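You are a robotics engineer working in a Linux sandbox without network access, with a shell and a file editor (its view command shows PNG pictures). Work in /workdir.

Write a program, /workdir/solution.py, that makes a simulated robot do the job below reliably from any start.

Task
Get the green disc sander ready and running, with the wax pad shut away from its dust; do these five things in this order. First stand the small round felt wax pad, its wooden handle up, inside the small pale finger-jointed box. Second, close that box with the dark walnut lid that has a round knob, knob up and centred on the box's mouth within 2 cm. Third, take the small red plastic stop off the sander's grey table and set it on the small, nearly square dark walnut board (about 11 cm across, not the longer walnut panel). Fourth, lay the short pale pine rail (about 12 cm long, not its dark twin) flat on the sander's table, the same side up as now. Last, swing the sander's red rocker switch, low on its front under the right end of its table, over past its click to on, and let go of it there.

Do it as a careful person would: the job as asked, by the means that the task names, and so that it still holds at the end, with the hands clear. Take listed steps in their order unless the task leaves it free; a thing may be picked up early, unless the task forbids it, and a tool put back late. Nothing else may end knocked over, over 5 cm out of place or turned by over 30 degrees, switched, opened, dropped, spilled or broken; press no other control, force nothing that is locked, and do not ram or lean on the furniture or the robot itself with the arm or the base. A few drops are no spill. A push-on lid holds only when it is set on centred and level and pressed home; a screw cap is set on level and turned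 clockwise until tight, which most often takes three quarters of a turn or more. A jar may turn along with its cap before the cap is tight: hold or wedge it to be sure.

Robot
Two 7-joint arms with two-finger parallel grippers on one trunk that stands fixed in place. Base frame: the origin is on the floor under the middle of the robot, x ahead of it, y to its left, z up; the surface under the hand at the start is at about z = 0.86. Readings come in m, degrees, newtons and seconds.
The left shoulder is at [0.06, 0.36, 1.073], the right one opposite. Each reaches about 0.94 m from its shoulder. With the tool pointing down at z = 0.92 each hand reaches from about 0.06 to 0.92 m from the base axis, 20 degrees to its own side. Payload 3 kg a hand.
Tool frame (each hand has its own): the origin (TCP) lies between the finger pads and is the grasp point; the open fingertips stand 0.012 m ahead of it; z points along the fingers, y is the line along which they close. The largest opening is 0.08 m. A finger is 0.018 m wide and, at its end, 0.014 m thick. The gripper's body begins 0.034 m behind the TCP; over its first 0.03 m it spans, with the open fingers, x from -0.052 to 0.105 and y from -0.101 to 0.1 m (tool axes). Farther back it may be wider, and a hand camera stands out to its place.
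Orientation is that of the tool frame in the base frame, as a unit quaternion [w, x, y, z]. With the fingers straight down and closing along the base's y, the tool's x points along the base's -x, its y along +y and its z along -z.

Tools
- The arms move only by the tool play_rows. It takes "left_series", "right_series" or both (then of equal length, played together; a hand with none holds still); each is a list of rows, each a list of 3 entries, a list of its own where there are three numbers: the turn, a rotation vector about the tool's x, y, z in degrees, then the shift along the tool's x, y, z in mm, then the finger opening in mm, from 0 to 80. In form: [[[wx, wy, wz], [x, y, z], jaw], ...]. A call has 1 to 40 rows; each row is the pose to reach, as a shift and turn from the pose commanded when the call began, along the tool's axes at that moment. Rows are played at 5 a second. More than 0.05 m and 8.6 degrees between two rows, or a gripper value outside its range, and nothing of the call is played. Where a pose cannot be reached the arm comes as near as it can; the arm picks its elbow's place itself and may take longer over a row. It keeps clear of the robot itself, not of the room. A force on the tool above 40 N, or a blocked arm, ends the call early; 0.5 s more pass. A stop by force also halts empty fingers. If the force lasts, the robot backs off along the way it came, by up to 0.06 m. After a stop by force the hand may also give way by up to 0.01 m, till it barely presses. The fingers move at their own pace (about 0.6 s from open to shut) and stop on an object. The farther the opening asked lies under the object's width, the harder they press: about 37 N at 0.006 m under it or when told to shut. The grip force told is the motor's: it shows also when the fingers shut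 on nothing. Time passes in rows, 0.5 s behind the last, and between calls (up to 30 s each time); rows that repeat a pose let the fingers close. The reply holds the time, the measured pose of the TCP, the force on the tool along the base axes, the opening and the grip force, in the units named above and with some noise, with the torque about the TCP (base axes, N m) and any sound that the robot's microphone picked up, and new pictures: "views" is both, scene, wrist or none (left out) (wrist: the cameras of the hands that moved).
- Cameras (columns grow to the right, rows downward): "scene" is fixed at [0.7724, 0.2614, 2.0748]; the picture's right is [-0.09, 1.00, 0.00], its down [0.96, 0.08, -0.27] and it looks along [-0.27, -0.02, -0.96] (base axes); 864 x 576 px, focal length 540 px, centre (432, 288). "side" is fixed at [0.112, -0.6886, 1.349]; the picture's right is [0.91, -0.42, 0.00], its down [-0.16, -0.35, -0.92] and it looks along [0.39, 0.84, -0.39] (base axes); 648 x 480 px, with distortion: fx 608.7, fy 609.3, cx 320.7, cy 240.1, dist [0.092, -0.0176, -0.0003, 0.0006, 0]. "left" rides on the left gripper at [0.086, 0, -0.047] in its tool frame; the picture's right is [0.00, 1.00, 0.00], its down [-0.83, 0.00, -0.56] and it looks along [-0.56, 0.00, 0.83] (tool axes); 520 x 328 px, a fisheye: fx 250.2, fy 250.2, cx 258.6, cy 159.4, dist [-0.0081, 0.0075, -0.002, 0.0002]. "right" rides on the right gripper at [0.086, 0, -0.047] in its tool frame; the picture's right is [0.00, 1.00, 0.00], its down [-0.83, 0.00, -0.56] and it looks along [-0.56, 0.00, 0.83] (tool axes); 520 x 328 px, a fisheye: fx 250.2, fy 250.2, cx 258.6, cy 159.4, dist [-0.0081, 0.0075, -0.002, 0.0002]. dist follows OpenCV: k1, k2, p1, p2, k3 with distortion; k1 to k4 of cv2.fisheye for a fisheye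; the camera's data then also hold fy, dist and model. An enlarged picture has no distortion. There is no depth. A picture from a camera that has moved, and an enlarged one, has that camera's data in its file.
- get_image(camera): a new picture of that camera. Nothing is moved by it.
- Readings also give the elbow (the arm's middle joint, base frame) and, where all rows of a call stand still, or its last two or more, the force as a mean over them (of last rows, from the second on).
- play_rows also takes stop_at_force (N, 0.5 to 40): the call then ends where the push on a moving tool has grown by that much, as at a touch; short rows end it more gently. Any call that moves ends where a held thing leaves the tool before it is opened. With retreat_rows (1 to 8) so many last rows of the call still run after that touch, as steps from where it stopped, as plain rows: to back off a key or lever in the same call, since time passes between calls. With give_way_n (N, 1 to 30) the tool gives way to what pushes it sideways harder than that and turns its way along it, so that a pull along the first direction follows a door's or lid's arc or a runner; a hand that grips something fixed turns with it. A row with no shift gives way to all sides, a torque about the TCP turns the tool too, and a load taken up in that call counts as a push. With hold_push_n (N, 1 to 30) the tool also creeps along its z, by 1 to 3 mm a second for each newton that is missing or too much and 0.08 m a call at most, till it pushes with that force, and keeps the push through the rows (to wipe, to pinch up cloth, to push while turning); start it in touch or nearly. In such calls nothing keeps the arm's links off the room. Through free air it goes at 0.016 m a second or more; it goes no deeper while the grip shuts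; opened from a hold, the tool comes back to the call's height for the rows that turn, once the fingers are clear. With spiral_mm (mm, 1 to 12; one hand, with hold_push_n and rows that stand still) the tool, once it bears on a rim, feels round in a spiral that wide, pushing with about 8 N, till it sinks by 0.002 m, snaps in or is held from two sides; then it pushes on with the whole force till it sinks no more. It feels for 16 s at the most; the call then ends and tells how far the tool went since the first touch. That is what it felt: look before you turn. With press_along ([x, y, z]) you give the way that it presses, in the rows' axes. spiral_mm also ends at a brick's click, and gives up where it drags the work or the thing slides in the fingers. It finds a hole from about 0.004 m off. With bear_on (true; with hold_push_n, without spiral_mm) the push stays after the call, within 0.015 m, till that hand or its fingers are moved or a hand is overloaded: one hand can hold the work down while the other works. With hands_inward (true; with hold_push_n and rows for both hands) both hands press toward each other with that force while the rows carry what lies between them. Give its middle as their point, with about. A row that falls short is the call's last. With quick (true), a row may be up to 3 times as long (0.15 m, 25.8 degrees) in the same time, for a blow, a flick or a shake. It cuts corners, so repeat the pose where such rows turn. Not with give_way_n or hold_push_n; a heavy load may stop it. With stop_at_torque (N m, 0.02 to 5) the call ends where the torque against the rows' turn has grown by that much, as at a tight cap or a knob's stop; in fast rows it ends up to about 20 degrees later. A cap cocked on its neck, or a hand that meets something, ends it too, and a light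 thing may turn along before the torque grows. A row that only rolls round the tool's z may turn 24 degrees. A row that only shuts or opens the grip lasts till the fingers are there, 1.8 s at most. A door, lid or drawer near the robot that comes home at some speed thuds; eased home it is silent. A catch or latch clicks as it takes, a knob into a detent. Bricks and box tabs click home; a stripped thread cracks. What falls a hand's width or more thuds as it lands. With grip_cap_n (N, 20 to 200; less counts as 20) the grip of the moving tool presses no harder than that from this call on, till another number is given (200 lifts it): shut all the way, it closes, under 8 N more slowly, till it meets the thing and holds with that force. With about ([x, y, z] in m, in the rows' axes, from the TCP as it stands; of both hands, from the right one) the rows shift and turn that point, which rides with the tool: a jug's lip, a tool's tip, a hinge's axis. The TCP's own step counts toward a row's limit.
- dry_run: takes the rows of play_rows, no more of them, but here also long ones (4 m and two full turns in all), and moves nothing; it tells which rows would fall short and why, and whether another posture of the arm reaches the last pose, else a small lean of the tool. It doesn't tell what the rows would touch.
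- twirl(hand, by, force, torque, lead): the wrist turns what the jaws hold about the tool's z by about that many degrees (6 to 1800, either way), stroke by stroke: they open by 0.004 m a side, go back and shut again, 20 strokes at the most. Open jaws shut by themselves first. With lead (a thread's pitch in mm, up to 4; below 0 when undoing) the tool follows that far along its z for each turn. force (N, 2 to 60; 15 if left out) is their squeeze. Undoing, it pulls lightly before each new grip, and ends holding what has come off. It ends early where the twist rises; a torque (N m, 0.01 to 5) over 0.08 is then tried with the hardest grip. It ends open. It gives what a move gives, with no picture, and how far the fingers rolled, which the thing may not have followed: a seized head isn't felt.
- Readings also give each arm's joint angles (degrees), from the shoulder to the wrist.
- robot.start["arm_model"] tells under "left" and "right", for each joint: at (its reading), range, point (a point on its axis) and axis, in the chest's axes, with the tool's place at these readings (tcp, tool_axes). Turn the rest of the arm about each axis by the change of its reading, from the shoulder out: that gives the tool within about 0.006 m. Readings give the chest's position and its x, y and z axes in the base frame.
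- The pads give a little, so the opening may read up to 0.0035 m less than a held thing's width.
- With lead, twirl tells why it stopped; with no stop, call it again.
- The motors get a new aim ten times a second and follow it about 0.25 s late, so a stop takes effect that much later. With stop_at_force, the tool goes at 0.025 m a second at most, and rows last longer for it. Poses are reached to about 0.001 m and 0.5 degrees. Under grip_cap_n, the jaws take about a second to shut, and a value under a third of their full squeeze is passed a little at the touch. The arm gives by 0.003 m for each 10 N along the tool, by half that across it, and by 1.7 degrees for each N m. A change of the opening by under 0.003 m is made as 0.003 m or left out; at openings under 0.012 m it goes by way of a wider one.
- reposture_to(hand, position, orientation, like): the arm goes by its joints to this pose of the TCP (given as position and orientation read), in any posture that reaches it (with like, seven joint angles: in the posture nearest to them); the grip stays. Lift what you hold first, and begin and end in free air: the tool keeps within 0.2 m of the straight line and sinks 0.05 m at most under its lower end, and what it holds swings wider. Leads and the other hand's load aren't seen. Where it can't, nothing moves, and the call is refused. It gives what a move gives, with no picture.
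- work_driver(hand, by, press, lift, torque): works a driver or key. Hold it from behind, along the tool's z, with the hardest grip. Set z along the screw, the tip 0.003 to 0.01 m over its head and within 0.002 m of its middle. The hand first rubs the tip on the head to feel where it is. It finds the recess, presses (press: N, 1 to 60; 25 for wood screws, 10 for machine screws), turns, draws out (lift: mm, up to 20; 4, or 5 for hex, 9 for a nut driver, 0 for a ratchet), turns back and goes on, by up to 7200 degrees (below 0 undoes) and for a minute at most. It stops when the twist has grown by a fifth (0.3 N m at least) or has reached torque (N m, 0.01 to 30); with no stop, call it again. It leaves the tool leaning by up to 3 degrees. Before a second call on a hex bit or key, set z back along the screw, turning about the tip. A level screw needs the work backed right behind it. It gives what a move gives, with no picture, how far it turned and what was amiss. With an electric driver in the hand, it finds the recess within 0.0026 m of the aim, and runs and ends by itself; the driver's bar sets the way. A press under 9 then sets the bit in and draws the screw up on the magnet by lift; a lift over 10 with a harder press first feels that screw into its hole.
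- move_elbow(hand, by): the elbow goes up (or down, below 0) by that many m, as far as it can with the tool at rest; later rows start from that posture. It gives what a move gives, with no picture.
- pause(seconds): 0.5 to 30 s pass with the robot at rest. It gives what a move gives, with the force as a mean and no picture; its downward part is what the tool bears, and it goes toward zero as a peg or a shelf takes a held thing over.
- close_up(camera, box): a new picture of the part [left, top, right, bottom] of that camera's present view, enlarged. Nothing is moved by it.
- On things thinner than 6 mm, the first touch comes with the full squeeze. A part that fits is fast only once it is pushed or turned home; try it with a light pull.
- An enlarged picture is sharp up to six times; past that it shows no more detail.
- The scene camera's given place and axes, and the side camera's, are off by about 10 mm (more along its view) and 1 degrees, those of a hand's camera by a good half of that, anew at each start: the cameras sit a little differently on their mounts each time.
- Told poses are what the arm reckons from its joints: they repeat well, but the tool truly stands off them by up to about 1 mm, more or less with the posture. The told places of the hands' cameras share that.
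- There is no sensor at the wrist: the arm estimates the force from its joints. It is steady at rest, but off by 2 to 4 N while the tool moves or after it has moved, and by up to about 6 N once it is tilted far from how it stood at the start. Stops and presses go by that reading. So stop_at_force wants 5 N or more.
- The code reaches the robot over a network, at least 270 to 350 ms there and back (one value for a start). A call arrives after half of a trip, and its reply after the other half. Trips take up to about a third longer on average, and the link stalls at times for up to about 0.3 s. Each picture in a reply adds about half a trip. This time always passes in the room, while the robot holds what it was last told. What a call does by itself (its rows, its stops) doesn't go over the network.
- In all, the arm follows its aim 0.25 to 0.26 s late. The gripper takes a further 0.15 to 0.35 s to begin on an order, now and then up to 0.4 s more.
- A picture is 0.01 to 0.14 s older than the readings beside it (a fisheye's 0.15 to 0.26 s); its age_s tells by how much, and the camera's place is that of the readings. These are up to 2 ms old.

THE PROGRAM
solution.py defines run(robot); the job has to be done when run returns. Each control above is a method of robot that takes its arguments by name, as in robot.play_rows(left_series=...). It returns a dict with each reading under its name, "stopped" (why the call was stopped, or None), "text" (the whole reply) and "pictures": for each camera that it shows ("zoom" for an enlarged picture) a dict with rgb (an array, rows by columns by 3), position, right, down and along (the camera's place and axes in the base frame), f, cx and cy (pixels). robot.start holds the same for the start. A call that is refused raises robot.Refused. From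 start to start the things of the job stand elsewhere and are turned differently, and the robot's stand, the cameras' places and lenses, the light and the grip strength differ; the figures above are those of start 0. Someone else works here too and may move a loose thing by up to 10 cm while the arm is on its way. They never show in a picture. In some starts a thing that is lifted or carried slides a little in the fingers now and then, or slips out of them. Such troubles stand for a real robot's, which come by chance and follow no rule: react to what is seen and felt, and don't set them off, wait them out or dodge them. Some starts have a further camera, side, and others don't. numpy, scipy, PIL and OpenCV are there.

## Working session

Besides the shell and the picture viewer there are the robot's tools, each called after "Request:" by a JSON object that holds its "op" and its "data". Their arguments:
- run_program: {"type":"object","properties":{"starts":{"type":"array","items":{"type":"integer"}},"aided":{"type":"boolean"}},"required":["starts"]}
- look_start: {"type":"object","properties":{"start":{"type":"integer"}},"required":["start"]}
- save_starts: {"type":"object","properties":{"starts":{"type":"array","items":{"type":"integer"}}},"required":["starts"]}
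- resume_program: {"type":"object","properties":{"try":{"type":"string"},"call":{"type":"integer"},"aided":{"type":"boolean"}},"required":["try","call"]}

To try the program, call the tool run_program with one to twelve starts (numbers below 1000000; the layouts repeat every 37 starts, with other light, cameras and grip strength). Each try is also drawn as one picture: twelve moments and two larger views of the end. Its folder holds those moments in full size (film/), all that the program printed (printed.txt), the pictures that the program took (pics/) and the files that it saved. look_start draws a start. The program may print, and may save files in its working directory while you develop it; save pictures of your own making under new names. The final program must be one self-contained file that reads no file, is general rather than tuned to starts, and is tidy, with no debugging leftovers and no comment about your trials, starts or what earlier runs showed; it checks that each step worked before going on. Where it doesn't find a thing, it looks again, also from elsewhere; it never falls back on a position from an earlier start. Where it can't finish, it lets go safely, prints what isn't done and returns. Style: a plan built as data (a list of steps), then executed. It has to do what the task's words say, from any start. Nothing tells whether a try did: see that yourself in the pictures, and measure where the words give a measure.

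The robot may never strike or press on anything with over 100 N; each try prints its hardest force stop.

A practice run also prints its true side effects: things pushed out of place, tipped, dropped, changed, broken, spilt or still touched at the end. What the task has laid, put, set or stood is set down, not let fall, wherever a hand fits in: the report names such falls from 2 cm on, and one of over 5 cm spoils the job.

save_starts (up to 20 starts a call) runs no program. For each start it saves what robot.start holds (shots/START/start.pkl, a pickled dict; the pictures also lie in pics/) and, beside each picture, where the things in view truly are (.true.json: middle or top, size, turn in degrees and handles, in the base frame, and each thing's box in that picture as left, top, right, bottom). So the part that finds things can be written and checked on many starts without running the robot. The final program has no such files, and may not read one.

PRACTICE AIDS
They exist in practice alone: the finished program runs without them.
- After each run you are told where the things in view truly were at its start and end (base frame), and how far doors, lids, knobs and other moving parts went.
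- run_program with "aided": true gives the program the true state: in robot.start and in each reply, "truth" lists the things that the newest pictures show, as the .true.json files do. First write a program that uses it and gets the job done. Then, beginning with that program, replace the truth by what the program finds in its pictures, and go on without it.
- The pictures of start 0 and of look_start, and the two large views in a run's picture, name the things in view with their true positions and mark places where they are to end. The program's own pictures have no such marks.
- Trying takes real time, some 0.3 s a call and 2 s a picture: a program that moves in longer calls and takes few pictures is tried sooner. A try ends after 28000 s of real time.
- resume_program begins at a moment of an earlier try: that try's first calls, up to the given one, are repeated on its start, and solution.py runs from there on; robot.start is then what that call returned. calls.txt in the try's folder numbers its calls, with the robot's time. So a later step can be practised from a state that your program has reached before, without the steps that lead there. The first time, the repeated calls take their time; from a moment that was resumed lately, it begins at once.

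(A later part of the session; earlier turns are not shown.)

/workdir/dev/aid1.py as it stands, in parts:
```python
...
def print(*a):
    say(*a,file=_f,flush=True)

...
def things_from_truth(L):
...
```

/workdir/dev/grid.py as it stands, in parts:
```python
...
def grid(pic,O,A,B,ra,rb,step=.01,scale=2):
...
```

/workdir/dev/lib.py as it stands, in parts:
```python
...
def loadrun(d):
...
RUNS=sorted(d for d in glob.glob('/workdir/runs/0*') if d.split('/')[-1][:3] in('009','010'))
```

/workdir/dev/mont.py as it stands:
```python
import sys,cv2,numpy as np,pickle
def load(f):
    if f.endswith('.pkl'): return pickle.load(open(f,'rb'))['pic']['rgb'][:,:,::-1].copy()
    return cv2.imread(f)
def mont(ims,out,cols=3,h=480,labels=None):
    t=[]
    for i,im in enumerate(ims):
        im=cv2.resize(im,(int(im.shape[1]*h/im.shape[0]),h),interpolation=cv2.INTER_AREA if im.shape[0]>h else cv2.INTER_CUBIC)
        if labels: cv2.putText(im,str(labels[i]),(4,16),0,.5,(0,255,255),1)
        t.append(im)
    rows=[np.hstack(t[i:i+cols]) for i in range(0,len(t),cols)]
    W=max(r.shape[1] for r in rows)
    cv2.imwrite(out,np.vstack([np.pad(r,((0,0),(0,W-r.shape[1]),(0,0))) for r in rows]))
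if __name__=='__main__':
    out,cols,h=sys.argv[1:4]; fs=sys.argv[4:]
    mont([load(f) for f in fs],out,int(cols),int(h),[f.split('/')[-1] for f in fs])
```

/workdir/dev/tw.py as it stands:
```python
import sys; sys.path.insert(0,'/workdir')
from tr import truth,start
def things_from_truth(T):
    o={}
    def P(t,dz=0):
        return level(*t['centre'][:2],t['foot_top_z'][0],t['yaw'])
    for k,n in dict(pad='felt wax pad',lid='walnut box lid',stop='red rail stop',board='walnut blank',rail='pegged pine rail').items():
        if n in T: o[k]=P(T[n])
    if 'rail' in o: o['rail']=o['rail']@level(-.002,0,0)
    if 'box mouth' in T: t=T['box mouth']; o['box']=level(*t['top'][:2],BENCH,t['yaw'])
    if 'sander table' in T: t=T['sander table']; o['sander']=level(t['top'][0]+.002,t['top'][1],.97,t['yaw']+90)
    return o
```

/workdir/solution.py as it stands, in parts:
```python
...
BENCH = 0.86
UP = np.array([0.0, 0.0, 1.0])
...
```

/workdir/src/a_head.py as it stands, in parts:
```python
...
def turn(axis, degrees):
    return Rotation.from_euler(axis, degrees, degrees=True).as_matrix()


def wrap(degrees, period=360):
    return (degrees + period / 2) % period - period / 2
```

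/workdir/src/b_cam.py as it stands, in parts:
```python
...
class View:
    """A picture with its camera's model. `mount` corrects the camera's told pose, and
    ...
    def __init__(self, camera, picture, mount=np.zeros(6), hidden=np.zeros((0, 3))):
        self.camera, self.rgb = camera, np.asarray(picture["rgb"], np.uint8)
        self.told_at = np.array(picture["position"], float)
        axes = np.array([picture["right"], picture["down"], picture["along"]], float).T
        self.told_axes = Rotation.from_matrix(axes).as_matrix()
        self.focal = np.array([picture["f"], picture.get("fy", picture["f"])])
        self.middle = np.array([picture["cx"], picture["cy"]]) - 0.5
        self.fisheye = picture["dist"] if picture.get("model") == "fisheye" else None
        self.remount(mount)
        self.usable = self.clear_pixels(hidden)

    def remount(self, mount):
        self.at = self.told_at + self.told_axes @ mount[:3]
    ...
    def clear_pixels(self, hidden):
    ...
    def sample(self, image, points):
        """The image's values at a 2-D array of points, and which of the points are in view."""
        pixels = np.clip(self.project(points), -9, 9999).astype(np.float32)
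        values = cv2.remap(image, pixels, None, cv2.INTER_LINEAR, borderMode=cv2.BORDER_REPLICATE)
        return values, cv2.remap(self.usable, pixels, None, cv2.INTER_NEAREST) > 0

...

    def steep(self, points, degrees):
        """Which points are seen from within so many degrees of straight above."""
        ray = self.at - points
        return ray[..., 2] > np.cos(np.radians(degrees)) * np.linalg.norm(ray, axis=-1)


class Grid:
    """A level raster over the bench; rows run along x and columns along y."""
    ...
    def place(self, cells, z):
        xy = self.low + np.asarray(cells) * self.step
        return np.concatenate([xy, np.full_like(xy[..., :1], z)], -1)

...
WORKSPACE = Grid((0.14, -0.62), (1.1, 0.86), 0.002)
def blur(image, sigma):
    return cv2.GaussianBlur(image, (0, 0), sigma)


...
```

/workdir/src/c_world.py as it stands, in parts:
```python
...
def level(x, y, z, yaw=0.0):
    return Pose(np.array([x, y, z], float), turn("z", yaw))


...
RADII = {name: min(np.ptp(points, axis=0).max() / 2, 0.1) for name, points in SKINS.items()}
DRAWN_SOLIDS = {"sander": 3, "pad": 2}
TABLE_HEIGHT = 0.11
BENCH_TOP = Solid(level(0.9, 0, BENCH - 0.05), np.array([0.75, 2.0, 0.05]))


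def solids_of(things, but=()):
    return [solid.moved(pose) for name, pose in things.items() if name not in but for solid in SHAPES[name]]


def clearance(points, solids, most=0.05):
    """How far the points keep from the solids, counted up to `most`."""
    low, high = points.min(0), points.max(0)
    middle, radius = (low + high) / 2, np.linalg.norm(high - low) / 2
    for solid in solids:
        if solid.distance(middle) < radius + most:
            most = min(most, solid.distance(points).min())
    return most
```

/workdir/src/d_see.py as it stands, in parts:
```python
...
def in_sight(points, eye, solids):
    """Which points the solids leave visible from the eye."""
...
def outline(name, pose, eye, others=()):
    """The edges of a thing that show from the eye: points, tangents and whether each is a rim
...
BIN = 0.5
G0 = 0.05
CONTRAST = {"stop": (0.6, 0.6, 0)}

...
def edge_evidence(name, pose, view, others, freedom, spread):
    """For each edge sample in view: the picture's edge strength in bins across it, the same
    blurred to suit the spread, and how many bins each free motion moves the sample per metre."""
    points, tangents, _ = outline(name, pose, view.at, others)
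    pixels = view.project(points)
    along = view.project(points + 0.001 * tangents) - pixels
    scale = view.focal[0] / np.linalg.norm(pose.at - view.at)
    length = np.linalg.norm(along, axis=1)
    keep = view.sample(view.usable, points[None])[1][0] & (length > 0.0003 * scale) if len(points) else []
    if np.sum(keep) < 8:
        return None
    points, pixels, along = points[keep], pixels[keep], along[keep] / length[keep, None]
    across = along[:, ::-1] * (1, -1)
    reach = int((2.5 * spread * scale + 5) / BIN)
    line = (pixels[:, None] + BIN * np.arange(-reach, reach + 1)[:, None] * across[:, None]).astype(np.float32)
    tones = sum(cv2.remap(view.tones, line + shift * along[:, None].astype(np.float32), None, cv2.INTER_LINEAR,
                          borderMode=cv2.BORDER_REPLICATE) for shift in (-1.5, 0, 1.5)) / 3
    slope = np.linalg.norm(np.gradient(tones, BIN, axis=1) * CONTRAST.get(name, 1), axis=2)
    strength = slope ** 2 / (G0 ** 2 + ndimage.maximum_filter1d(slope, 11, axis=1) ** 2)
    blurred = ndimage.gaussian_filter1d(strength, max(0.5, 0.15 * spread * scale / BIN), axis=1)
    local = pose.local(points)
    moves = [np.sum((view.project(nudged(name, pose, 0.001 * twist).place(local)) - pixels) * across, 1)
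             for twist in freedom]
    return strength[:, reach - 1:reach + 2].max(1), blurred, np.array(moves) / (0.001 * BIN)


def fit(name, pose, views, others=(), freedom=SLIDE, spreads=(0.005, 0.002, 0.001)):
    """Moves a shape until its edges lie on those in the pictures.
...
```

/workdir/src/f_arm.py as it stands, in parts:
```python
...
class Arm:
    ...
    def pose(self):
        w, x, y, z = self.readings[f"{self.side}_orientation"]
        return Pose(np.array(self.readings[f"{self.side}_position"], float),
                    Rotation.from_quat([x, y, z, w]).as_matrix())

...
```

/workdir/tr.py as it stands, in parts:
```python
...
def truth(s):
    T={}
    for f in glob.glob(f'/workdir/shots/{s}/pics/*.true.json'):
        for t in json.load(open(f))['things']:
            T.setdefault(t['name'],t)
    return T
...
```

```bash
cd /workdir; cat > dev/p4.py <<'E'
exec(open('/workdir/dev/lib.py').read())
from collections import defaultdict
SP={'pad':[(0,0,44),(0,0,30)],'lid':[(x,y,11) for x in(-50,-25,25,50) for y in(-28,28)],'knob':[(0,0,30)],'stop':[(-11,10,14),(0,10,20),(0,0,4)],'rail':[(x,y,20) for x in(-35,0,35) for y in(-12,0,12)],'board':[(x,y,15) for x in(-30,0,30) for y in(-35,0,35)],'box':[(x,y,59) for x in(-50,0,50) for y in(-45,45)],'sander':[(87,-121,-35),(130,0,50),(170,0,50)],'table':[(x,y,0) for x in(-30,20) for y in(-80,80)]}
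E=defaultdict(list)
for d in RUNS:
    L=loadrun(d); s=int(d.split('start')[1]); th=things_from_truth(truth(s)); S=th['sander']
    extra={'twin':('rail',level(S.at[0]-.146,S.at[1]+.075,BENCH,7)),'blank':('board',level(S.at[0]+.052,S.at[1]+.43,BENCH,4)),'bench':('board',level(.33,S.at[1]+.3,BENCH-.016,4))}
    for l in L:
        v=l['view']; th.update(l['things']); kind='scene' if l['cam']=='scene' else 'survey' if l['tag']=='survey' else 'close'
        if l['tag'].split('_')[0] not in('survey','hover','after'): continue
        for k,(n,p) in {**{k:(k,th[{'knob':'lid','table':'sander'}.get(k,k)]) for k in SP},**extra}.items():
            P=p.place(np.array(SP[n])/1000); t,seen=v.sample(v.tones,P[None]); o=solids_of(th,[{'knob':'lid','table':'sander'}.get(n,n)])
            ok=seen[0]&v.steep(P,62 if kind=='close' else 55)&in_sight(P+.002*UP,v.at,o)
            if kind=='close' and not l['tag'].endswith({'knob':'lid','box':'pad','board':'stop'}.get(k,k)): continue
            if ok.mean()>.6: E[k,kind].append(np.median(t[0][ok],0))
for k in sorted(E):
    v=np.array(E[k]); print(f'{k[0]:7s}{k[1]:7s}',len(v),*[np.percentile(v[:,c],[2,15,50,85,98]).round(2) for c in range(3)])
E
time python3 dev/p4.py
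```

```text
bench  scene   13 [-0.1  -0.09 -0.06 -0.01  0.  ] [-0.    0.01  0.02  0.03  0.05] [0.01 0.03 0.03 0.05 0.06]
bench  survey  30 [-0.18 -0.11 -0.01  0.01  0.04] [-0.02 -0.    0.01  0.02  0.03] [-0.02  0.    0.02  0.04  0.05]
blank  scene   11 [-0.05 -0.03 -0.    0.03  0.04] [-0.1  -0.1  -0.07 -0.06 -0.06] [-0.07 -0.07 -0.04 -0.03 -0.03]
blank  survey  40 [-0.07 -0.01  0.09  0.17  0.23] [-0.1  -0.1  -0.1  -0.09 -0.08] [-0.07 -0.05 -0.04 -0.02 -0.01]
board  close   17 [-0.71 -0.62 -0.46 -0.27 -0.14] [-0.41  0.02  0.05  0.08  0.09] [-0.17 -0.06 -0.02  0.03  0.04]
board  scene   13 [-0.69 -0.68 -0.65 -0.57 -0.52] [0.07 0.07 0.1  0.12 0.12] [-0.04 -0.03 -0.01  0.01  0.02]
board  survey  45 [-0.87 -0.7  -0.53 -0.42 -0.36] [0.05 0.07 0.08 0.1  0.11] [-0.05 -0.02  0.01  0.04  0.04]
box    close   12 [-0.07 -0.05 -0.01  0.12  0.21] [-0.1  -0.09 -0.06 -0.03 -0.03] [-0.02 -0.01  0.04  0.07  0.07]
box    scene   13 [0.13 0.15 0.18 0.21 0.24] [-0.1  -0.09 -0.08 -0.07 -0.06] [-0.06 -0.05 -0.02 -0.01 -0.01]
box    survey  59 [-0.04  0.05  0.17  0.23  0.26] [-0.17 -0.09 -0.07 -0.05 -0.04] [-0.06 -0.04 -0.01  0.02  0.05]
knob   close   25 [-0.43 -0.21 -0.09 -0.    0.05] [0.1  0.14 0.17 0.2  0.21] [0.16 0.2  0.23 0.3  0.31]
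knob   scene   13 [-0.02 -0.01  0.08  0.1   0.11] [0.05 0.07 0.1  0.13 0.15] [0.15 0.16 0.18 0.22 0.25]
knob   survey  50 [-0.16 -0.08  0.01  0.08  0.13] [-0.07  0.05  0.14  0.17  0.2 ] [0.15 0.17 0.21 0.25 0.26]
lid    close   25 [-0.82 -0.66 -0.54 -0.46 -0.27] [0.04 0.05 0.07 0.09 0.09] [-0.07 -0.05 -0.01  0.03  0.05]
lid    scene   13 [-0.4  -0.39 -0.3  -0.27 -0.26] [0.05 0.06 0.08 0.09 0.1 ] [-0.03 -0.03 -0.01 -0.    0.01]
lid    survey  49 [-0.53 -0.46 -0.37 -0.3  -0.25] [0.06 0.07 0.09 0.1  0.11] [-0.04 -0.02 -0.01  0.01  0.02]
pad    close   26 [-0.55 -0.39 -0.24 -0.08 -0.02] [0.15 0.16 0.2  0.25 0.26] [0.18 0.21 0.28 0.32 0.36]
pad    scene   13 [-0.06 -0.02  0.01  0.05  0.08] [0.07 0.11 0.14 0.16 0.16] [0.15 0.18 0.23 0.24 0.26]
pad    survey  65 [-0.35 -0.25 -0.15  0.01  0.06] [0.06 0.12 0.2  0.24 0.27] [0.16 0.22 0.27 0.33 0.37]
rail   close   20 [-0.35 -0.3   0.1   0.18  0.21] [-0.14 -0.14 -0.11 -0.09 -0.04] [-0.08 -0.07 -0.05 -0.01  0.03]
rail   scene   13 [0.05 0.09 0.1  0.13 0.17] [-0.09 -0.08 -0.07 -0.07 -0.06] [-0.05 -0.04 -0.03 -0.02 -0.02]
rail   survey  50 [-0.03  0.01  0.14  0.22  0.28] [-0.13 -0.1  -0.09 -0.07 -0.06] [-0.06 -0.05 -0.04 -0.02 -0.01]
sander scene   13 [-0.75 -0.73 -0.71 -0.68 -0.66] [-0.99 -0.97 -0.94 -0.85 -0.81] [-0.14 -0.13 -0.11 -0.11 -0.1 ]
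sander survey  22 [-0.88 -0.86 -0.7  -0.52 -0.49] [-1.01 -0.98 -0.95 -0.92 -0.89] [-0.12 -0.1  -0.08 -0.08 -0.07]
stop   close   18 [-1.51 -1.23 -1.02 -0.56 -0.45] [1.58 1.69 1.84 2.03 2.34] [-0.67 -0.61 -0.5  -0.4  -0.29]
stop   scene   13 [-1.19 -1.07 -0.74 -0.63 -0.6 ] [1.48 1.54 1.84 2.01 2.09] [-0.62 -0.6  -0.54 -0.43 -0.4 ]
stop   survey  46 [-1.66 -1.35 -1.09 -0.82 -0.69] [1.27 1.53 1.9  2.23 2.42] [-0.71 -0.6  -0.5  -0.44 -0.32]
table  scene   13 [-0.5  -0.41 -0.36 -0.16 -0.11] [-0.25 -0.24 -0.21 -0.19 -0.18] [-0.34 -0.32 -0.29 -0.24 -0.22]
table  survey  32 [-0.54 -0.26 -0.12  0.14  0.26] [-0.28 -0.23 -0.21 -0.19 -0.13] [-0.36 -0.29 -0.25 -0.22 -0.2 ]
twin   scene   13 [-0.46 -0.46 -0.42 -0.4  -0.38] [0.08 0.09 0.1  0.11 0.11] [-0.04 -0.03 -0.02 -0.02 -0.01]
twin   survey  70 [-0.61 -0.55 -0.41 -0.28 -0.22] [0.04 0.06 0.08 0.1  0.12] [-0.1  -0.08 -0.04 -0.02  0.  ]
real	0m6.193s
user	0m6.076s
sys	0m0.264s
```

```bash
cd /workdir; python3 - <<'E'
s=open('src/d_see.py').read()
s=s.replace("(G0 ** 2 +","(0.05 ** 2 +").replace("G0 = 0.05\n","")
open('src/d_see.py','w').write(s)
s=open('src/c_world.py').read()
s=s.replace('TABLE_HEIGHT = 0.11','''TABLE_HEIGHT = 0.11

# Colours as the mean and the spread of View.tones, and the spots (mm) where the things show them.
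COLOURS = {
    "walnut": ((-0.48, 0.08, -0.01), (0.25, 0.07, 0.08)),
    "pine": ((0.1, -0.1, -0.03), (0.28, 0.06, 0.08)),
    "beech": ((-0.12, 0.19, 0.26), (0.3, 0.09, 0.09)),
    "red": ((-1.0, 1.9, -0.5), (0.8, 0.6, 0.35)),
    "green": ((-0.7, -0.95, -0.1), (0.5, 0.3, 0.2)),
    "steel": ((-0.2, -0.21, -0.27), (0.6, 0.12, 0.12)),
}
SPOTS = {
    "pad": {"beech": [(0, 0, 44), (0, 0, 32), (0, 0, 20)]},
    "lid": {"walnut": list(itertools.product((-55, 55), (-30, 0, 30), (11,))), "beech": [(0, 0, 29)]},
    "box": {"pine": list(itertools.product((-50, 0, 50), (-45, 45), (58,))) + [(-70, 0, 58), (70, 0, 58)]},
    "stop": {"red": [(-10, 9, 14), (8, 10, 22), (-12, -7, 12), (9, -6, 4)]},
    "rail": {"pine": list(itertools.product((-42, 0, 42), (-12, 12), (20,)))},
    "board": {"walnut": list(itertools.product((-35, 35), (-38, 0, 38), (15,)))},
    "sander": {"green": [(87, -121, -35), (130, 0, 50), (170, 0, 50)],
               "steel": list(itertools.product((-35, 30), (-85, 85), (0,)))},
}''')
open('src/c_world.py','w').write(s)
s=open('src/b_cam.py').read()
s=s.replace('''    def steep(self, points, degrees):''','''    def likeness(self, colour):
        """How much each pixel looks like one of the COLOURS."""
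        if colour not in self.likenesses:
            mean, spread = np.array(COLOURS[colour], np.float32)
            self.likenesses[colour] = np.exp(-0.5 * np.sum(((blur(self.tones, 0.7) - mean) / spread) ** 2, 2))
        return self.likenesses[colour]

    def steep(self, points, degrees):''')
s=s.replace("        self.usable = self.clear_pixels(hidden)\n","        self.usable = self.clear_pixels(hidden)\n        self.likenesses = {}\n")
open('src/b_cam.py','w').write(s)
E
cat >> src/d_see.py <<'E'


def colour_match(name, pose, views, others=()):
    """How well the pictures show the thing's colours where it would be."""
    matches = []
    for colour, spots in SPOTS[name].items():
        points, values = pose.place(np.array(spots) / 1000), []
        for view in views:
            likeness, seen = view.sample(view.likeness(colour), points[None])
            values.extend(likeness[0][seen[0] & in_sight(points, view.at, others)])
        if values:
            matches.append(np.mean(values))
    return np.prod(matches) ** (1 / len(matches)) if matches else 0.0


# ---------------------------------------------------------------- finding things

LAYER = 0.004


class Relief:
    """What several views agree on, in level layers over a part of the bench."""

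    def __init__(self, views, grid):
        self.views, self.grid, self.layers = views, grid, {}

    def layer(self, z, colour=None):
        """The mean likeness to a colour at this height, or else the mean edge there: a complex
        number with the edge's strength and twice the angle of its normal."""
        key = round((z - BENCH) / LAYER), colour
        if key not in self.layers:
            points, total, count = self.grid.points(BENCH + key[0] * LAYER), 0, 0.2
            for view in self.views:
                values, seen = view.sample(view.likeness(colour) if colour else view.tones, points)
                if colour is None:
                    down, right = (cv2.Sobel(values, cv2.CV_32F, j, 1 - j, scale=1 / 8) for j in (0, 1))
                    aa, ab, bb = (np.einsum("ijk,ijk->ij", *pair)
                                  for pair in ((down, down), (down, right), (right, right)))
                    values = (aa - bb + 2j * ab) / (aa + bb + 0.035 ** 2)
                seen &= view.steep(points, 56 if len(self.views) > 1 else 80)
                total, count = total + values * seen, count + seen
            self.layers[key] = np.pad(total / count, self.MARGIN)
        return self.layers[key]

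    MARGIN = 110

    def spotted(self, name, lie, count):
        """The likeliest places and turns of a thing that lies like this on some surface."""
        best, yaws = np.zeros(self.grid.shape), np.zeros(self.grid.shape)
        rows, columns = self.grid.shape
        points, tangents, _ = outline(name, lie, lie.at + 0.3 * UP)
        flat = np.flatnonzero(np.abs(tangents[:, 2]) < 0.7)
        flat = flat[np.linspace(0, len(flat) - 1, min(70, len(flat))).astype(int)]
        period = SYMMETRY[name] if lie.tilt < 1 else 360
        for yaw in np.arange(0, period, max(5, np.degrees(0.003 / RADII[name]))):
            spin, colours = turn("z", yaw), 1.0
            for colour, spots in SPOTS[name].items():
                spots = lie.place(np.array(spots) / 1000) @ spin.T
                colours *= sum(self.layer(z, colour)[i:i + rows, j:j + columns]
                               for (i, j), z in zip(self.offsets(spots), spots[:, 2])) / len(spots)
            colours **= 1 / len(SPOTS[name])
            here = np.nonzero(colours > max(0.15, 0.4 * colours.max()))
            spun, along = points[flat] @ spin.T, tangents[flat] @ spin.T
            edges = -sum((self.layer(z)[here[0] + i, here[1] + j] * complex(x, -y) ** 2).real
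                         for (i, j), z, (x, y, _) in zip(self.offsets(spun), spun[:, 2], along)) / len(flat)
            score = edges * np.sqrt(colours[here])
            yaws[here] = np.where(score > best[here], yaw, yaws[here])
            best[here] = np.maximum(score, best[here])
        peaks = np.argwhere((best > 0) & (best == ndimage.maximum_filter(best, 9)))
        peaks = sorted(map(tuple, peaks), key=lambda cell: -best[cell])[:count]
        return [level(*self.grid.place(cell, 0), yaws[cell]) @ lie for cell in peaks]

    def offsets(self, points):
        return np.round(points[:, :2] / self.grid.step).astype(int) + self.MARGIN
E
python3 - <<'E'
s=open('/workdir/src/c_world.py').read()
s=s.replace('TABLE_HEIGHT = 0.11','SYMMETRY = {"pad": 1, "lid": 180, "box": 180, "stop": 360, "rail": 180, "board": 180, "sander": 360}\nTABLE_HEIGHT = 0.11')
open('/workdir/src/c_world.py','w').write(s)
E
cat > dev/p5.py <<'E'
exec(open('/workdir/dev/lib.py').read())
for d in RUNS[int(sys.argv[1])::2]:
    L=loadrun(d); s=int(d.split('start')[1]); th=things_from_truth(truth(s)); V=[l['view'] for l in L if l['tag']=='survey']
    R=Relief(V,WORKSPACE); o=f'{s:2d}'; t=time.time(); found={}
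    for n in ('sander','box','lid','board','rail','pad','stop'):
        C=R.spotted(n,level(0,0,.97 if n in('sander','stop') else BENCH),6); F=[]; ot=solids_of(found)
        for k,c in enumerate(C):
            p,q=fit(n,c,V,ot); cm=colour_match(n,p,V,ot); F.append((q*cm**.3,q,cm,k,p))
        F.sort(key=lambda f:-f[0]); b=F[0]; found[n]=b[4]; e=np.linalg.norm(b[4].at-th[n].at)*1000; ey=abs(wrap(b[4].yaw-th[n].yaw,SYMMETRY[n]))
        sec=next((f for f in F if np.linalg.norm(f[4].at-b[4].at)>.02),(0,0,0))
        o+=f' |{n[:3]} {"!!" if e>3.5 or ey>5 else ""}{e:.1f} k{b[3]} {b[1]:.2f},{b[2]:.2f}/{sec[1]:.2f},{sec[2]:.2f}'
    print(o.replace('0.','.'),round(time.time()-t),flush=True)
E
export OMP_NUM_THREADS=1 OPENBLAS_NUM_THREADS=1; python3 dev/p5.py 0 > /tmp/a.txt & python3 dev/p5.py 1 >/tmp/b.txt; wait; cat /tmp/a.txt /tmp/b.txt
```

```text
 0 |san 2.6 k0 .79,.77/.41,.45 |box 2.1 k0 .77,.68/.49,.30 |lid 2.4 k0 .81,.60/.34,.26 |boa 1.4 k0 .81,.61/.64,.71 |rai 1.8 k0 .79,.82/.55,.87 |pad 2.0 k0 .75,.62/.46,.30 |sto 2.8 k0 .76,.71/.00,.00 15
 4 |san 1.2 k0 .75,.71/.41,.45 |box 1.1 k0 .75,.64/.37,.64 |lid .9 k0 .79,.64/.34,.25 |boa 1.2 k0 .78,.51/.60,.74 |rai .4 k0 .78,.85/.51,.85 |pad .7 k0 .75,.51/.46,.40 |sto 2.3 k0 .71,.81/.41,.43 14
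10 |san 1.0 k0 .81,.81/.41,.54 |box .8 k0 .78,.64/.44,.33 |lid .5 k0 .78,.66/.37,.32 |boa .6 k0 .71,.69/.59,.69 |rai .5 k0 .83,.85/.51,.89 |pad .2 k0 .74,.57/.53,.26 |sto 2.2 k0 .79,.71/.00,.00 14
 2 |san 1.8 k0 .80,.80/.37,.40 |box 1.2 k0 .77,.69/.44,.42 |lid 1.0 k0 .76,.64/.40,.18 |boa 1.9 k0 .82,.52/.53,.68 |rai .5 k0 .74,.85/.45,.90 |pad .7 k0 .73,.43/.48,.33 |sto 2.1 k0 .73,.74/.00,.00 16
 5 |san .5 k0 .79,.77/.34,.52 |box 1.1 k0 .78,.68/.46,.46 |lid 1.0 k0 .81,.80/.33,.30 |boa .6 k0 .81,.55/.61,.86 |rai 1.6 k0 .80,.87/.46,.88 |pad 1.3 k0 .78,.58/.44,.44 |sto .6 k0 .74,.80/.33,.20 16
 7 |san 2.5 k0 .79,.72/.40,.49 |box 1.7 k0 .77,.63/.45,.33 |lid 1.0 k0 .80,.56/.43,.24 |boa 2.2 k0 .80,.57/.54,.67 |rai 2.3 k0 .81,.81/.53,.93 |pad 1.3 k0 .73,.41/.47,.39 |sto 2.9 k0 .76,.83/.00,.00 14
 9 |san .6 k0 .78,.69/.49,.38 |box 1.1 k0 .76,.65/.43,.44 |lid 1.1 k0 .75,.63/.35,.24 |boa 1.2 k0 .78,.52/.62,.73 |rai 1.1 k0 .75,.85/.47,.89 |pad 1.1 k0 .71,.53/.42,.39 |sto .3 k0 .74,.75/.40,.23 14
21 |san .9 k0 .76,.79/.39,.53 |box .6 k0 .76,.65/.46,.32 |lid .6 k0 .79,.75/.43,.14 |boa .4 k0 .78,.53/.65,.72 |rai 1.0 k0 .79,.82/.49,.84 |pad .3 k0 .72,.55/.47,.20 |sto 1.9 k0 .71,.72/.00,.00 15
 1 |san .4 k0 .77,.65/.34,.45 |box .9 k0 .75,.69/.43,.45 |lid .2 k0 .80,.61/.37,.27 |boa .4 k0 .77,.67/.61,.68 |rai 1.4 k0 .75,.86/.51,.91 |pad 1.1 k0 .77,.55/.58,.27 |sto .9 k0 .74,.76/.35,.18 14
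11 |san .9 k0 .80,.80/.41,.44 |box .7 k0 .80,.68/.43,.41 |lid .3 k0 .78,.63/.42,.19 |boa .3 k0 .72,.70/.59,.72 |rai .5 k0 .76,.83/.53,.86 |pad .7 k0 .76,.53/.48,.28 |sto 1.8 k0 .77,.76/.39,.21 14
 3 |san .9 k0 .77,.82/.50,.29 |box 1.1 k0 .79,.64/.53,.28 |lid 1.8 k0 .78,.68/.42,.16 |boa .6 k0 .78,.51/.63,.77 |rai .3 k0 .73,.86/.49,.85 |pad .6 k0 .78,.45/.44,.32 |sto 1.6 k0 .73,.70/.00,.00 15
 6 |san 1.0 k0 .79,.78/.41,.53 |box 1.4 k0 .75,.61/.42,.41 |lid 1.4 k0 .79,.56/.33,.24 |boa 1.7 k0 .77,.67/.57,.64 |rai 1.2 k0 .78,.76/.48,.85 |pad 1.2 k0 .71,.30/.45,.34 |sto 1.0 k0 .79,.81/.46,.42 14
 8 |san 1.6 k0 .80,.79/.38,.36 |box 1.3 k0 .79,.69/.42,.46 |lid .5 k0 .80,.73/.35,.37 |boa 1.5 k0 .87,.71/.52,.78 |rai .7 k0 .74,.86/.54,.91 |pad .9 k0 .76,.47/.52,.27 |sto 2.4 k0 .77,.79/.33,.27 14
```

```bash
cd /workdir; cat > dev/p6.py <<'E'
exec(open('/workdir/dev/lib.py').read())
def heights(views,grid):
    levels=BENCH+np.r_[0:.07:.005,.07:.28:.01]; best=np.zeros(grid.shape,np.float32); H=np.zeros(grid.shape,np.float32)
    for z in levels:
        P=grid.points(z); tot=0; sq=0; n=0
        for v in views:
            im,seen=v.sample(v.tones,P); seen=(seen&v.steep(P,58)).astype(np.float32)
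            g=blur(im,.6)-blur(im,2.0); g[...,1:]*=.6
            e=np.einsum('ijk,ijk->ij',g,g); w=seen/np.sqrt(blur(e,1.5)+.015**2)
            tot=tot+g*w[...,None]; sq=sq+e*w*w; n=n+seen
        c=blur(np.einsum('ijk,ijk->ij',tot,tot)-sq,1.3)/(blur(n*(n-1),1.3)+3)
        if z==BENCH: c=c*1.25+.03; c0=c
        H[c>best]=z-BENCH; best=np.maximum(best,c)
    return H,best,c0
ims=[];ims2=[]
for d in (RUNS[0],RUNS[2],RUNS[7]):
    L=loadrun(d); V=[l['view'] for l in L if l['tag']=='survey']; g=Grid((.2,-.55),(1.1,.85),.003)
    t=time.time(); H,c,c0=heights(V,g); print(time.time()-t)
    im=cv2.applyColorMap(np.clip(H/.12*255,0,255).astype(np.uint8),cv2.COLORMAP_TURBO); im[c<.3]=255; im[(c<.3)&(c0>.13)]=160
    ims+=[im]; ims2+=[V[0].sample(V[0].rgb,g.points(BENCH))[0][:,:,::-1].copy()]
mont(ims+ims2,'/workdir/pics/a.png',3,380)
E
python3 dev/p6.py
```

```text
4.303941011428833
4.437733888626099
4.369951009750366
```

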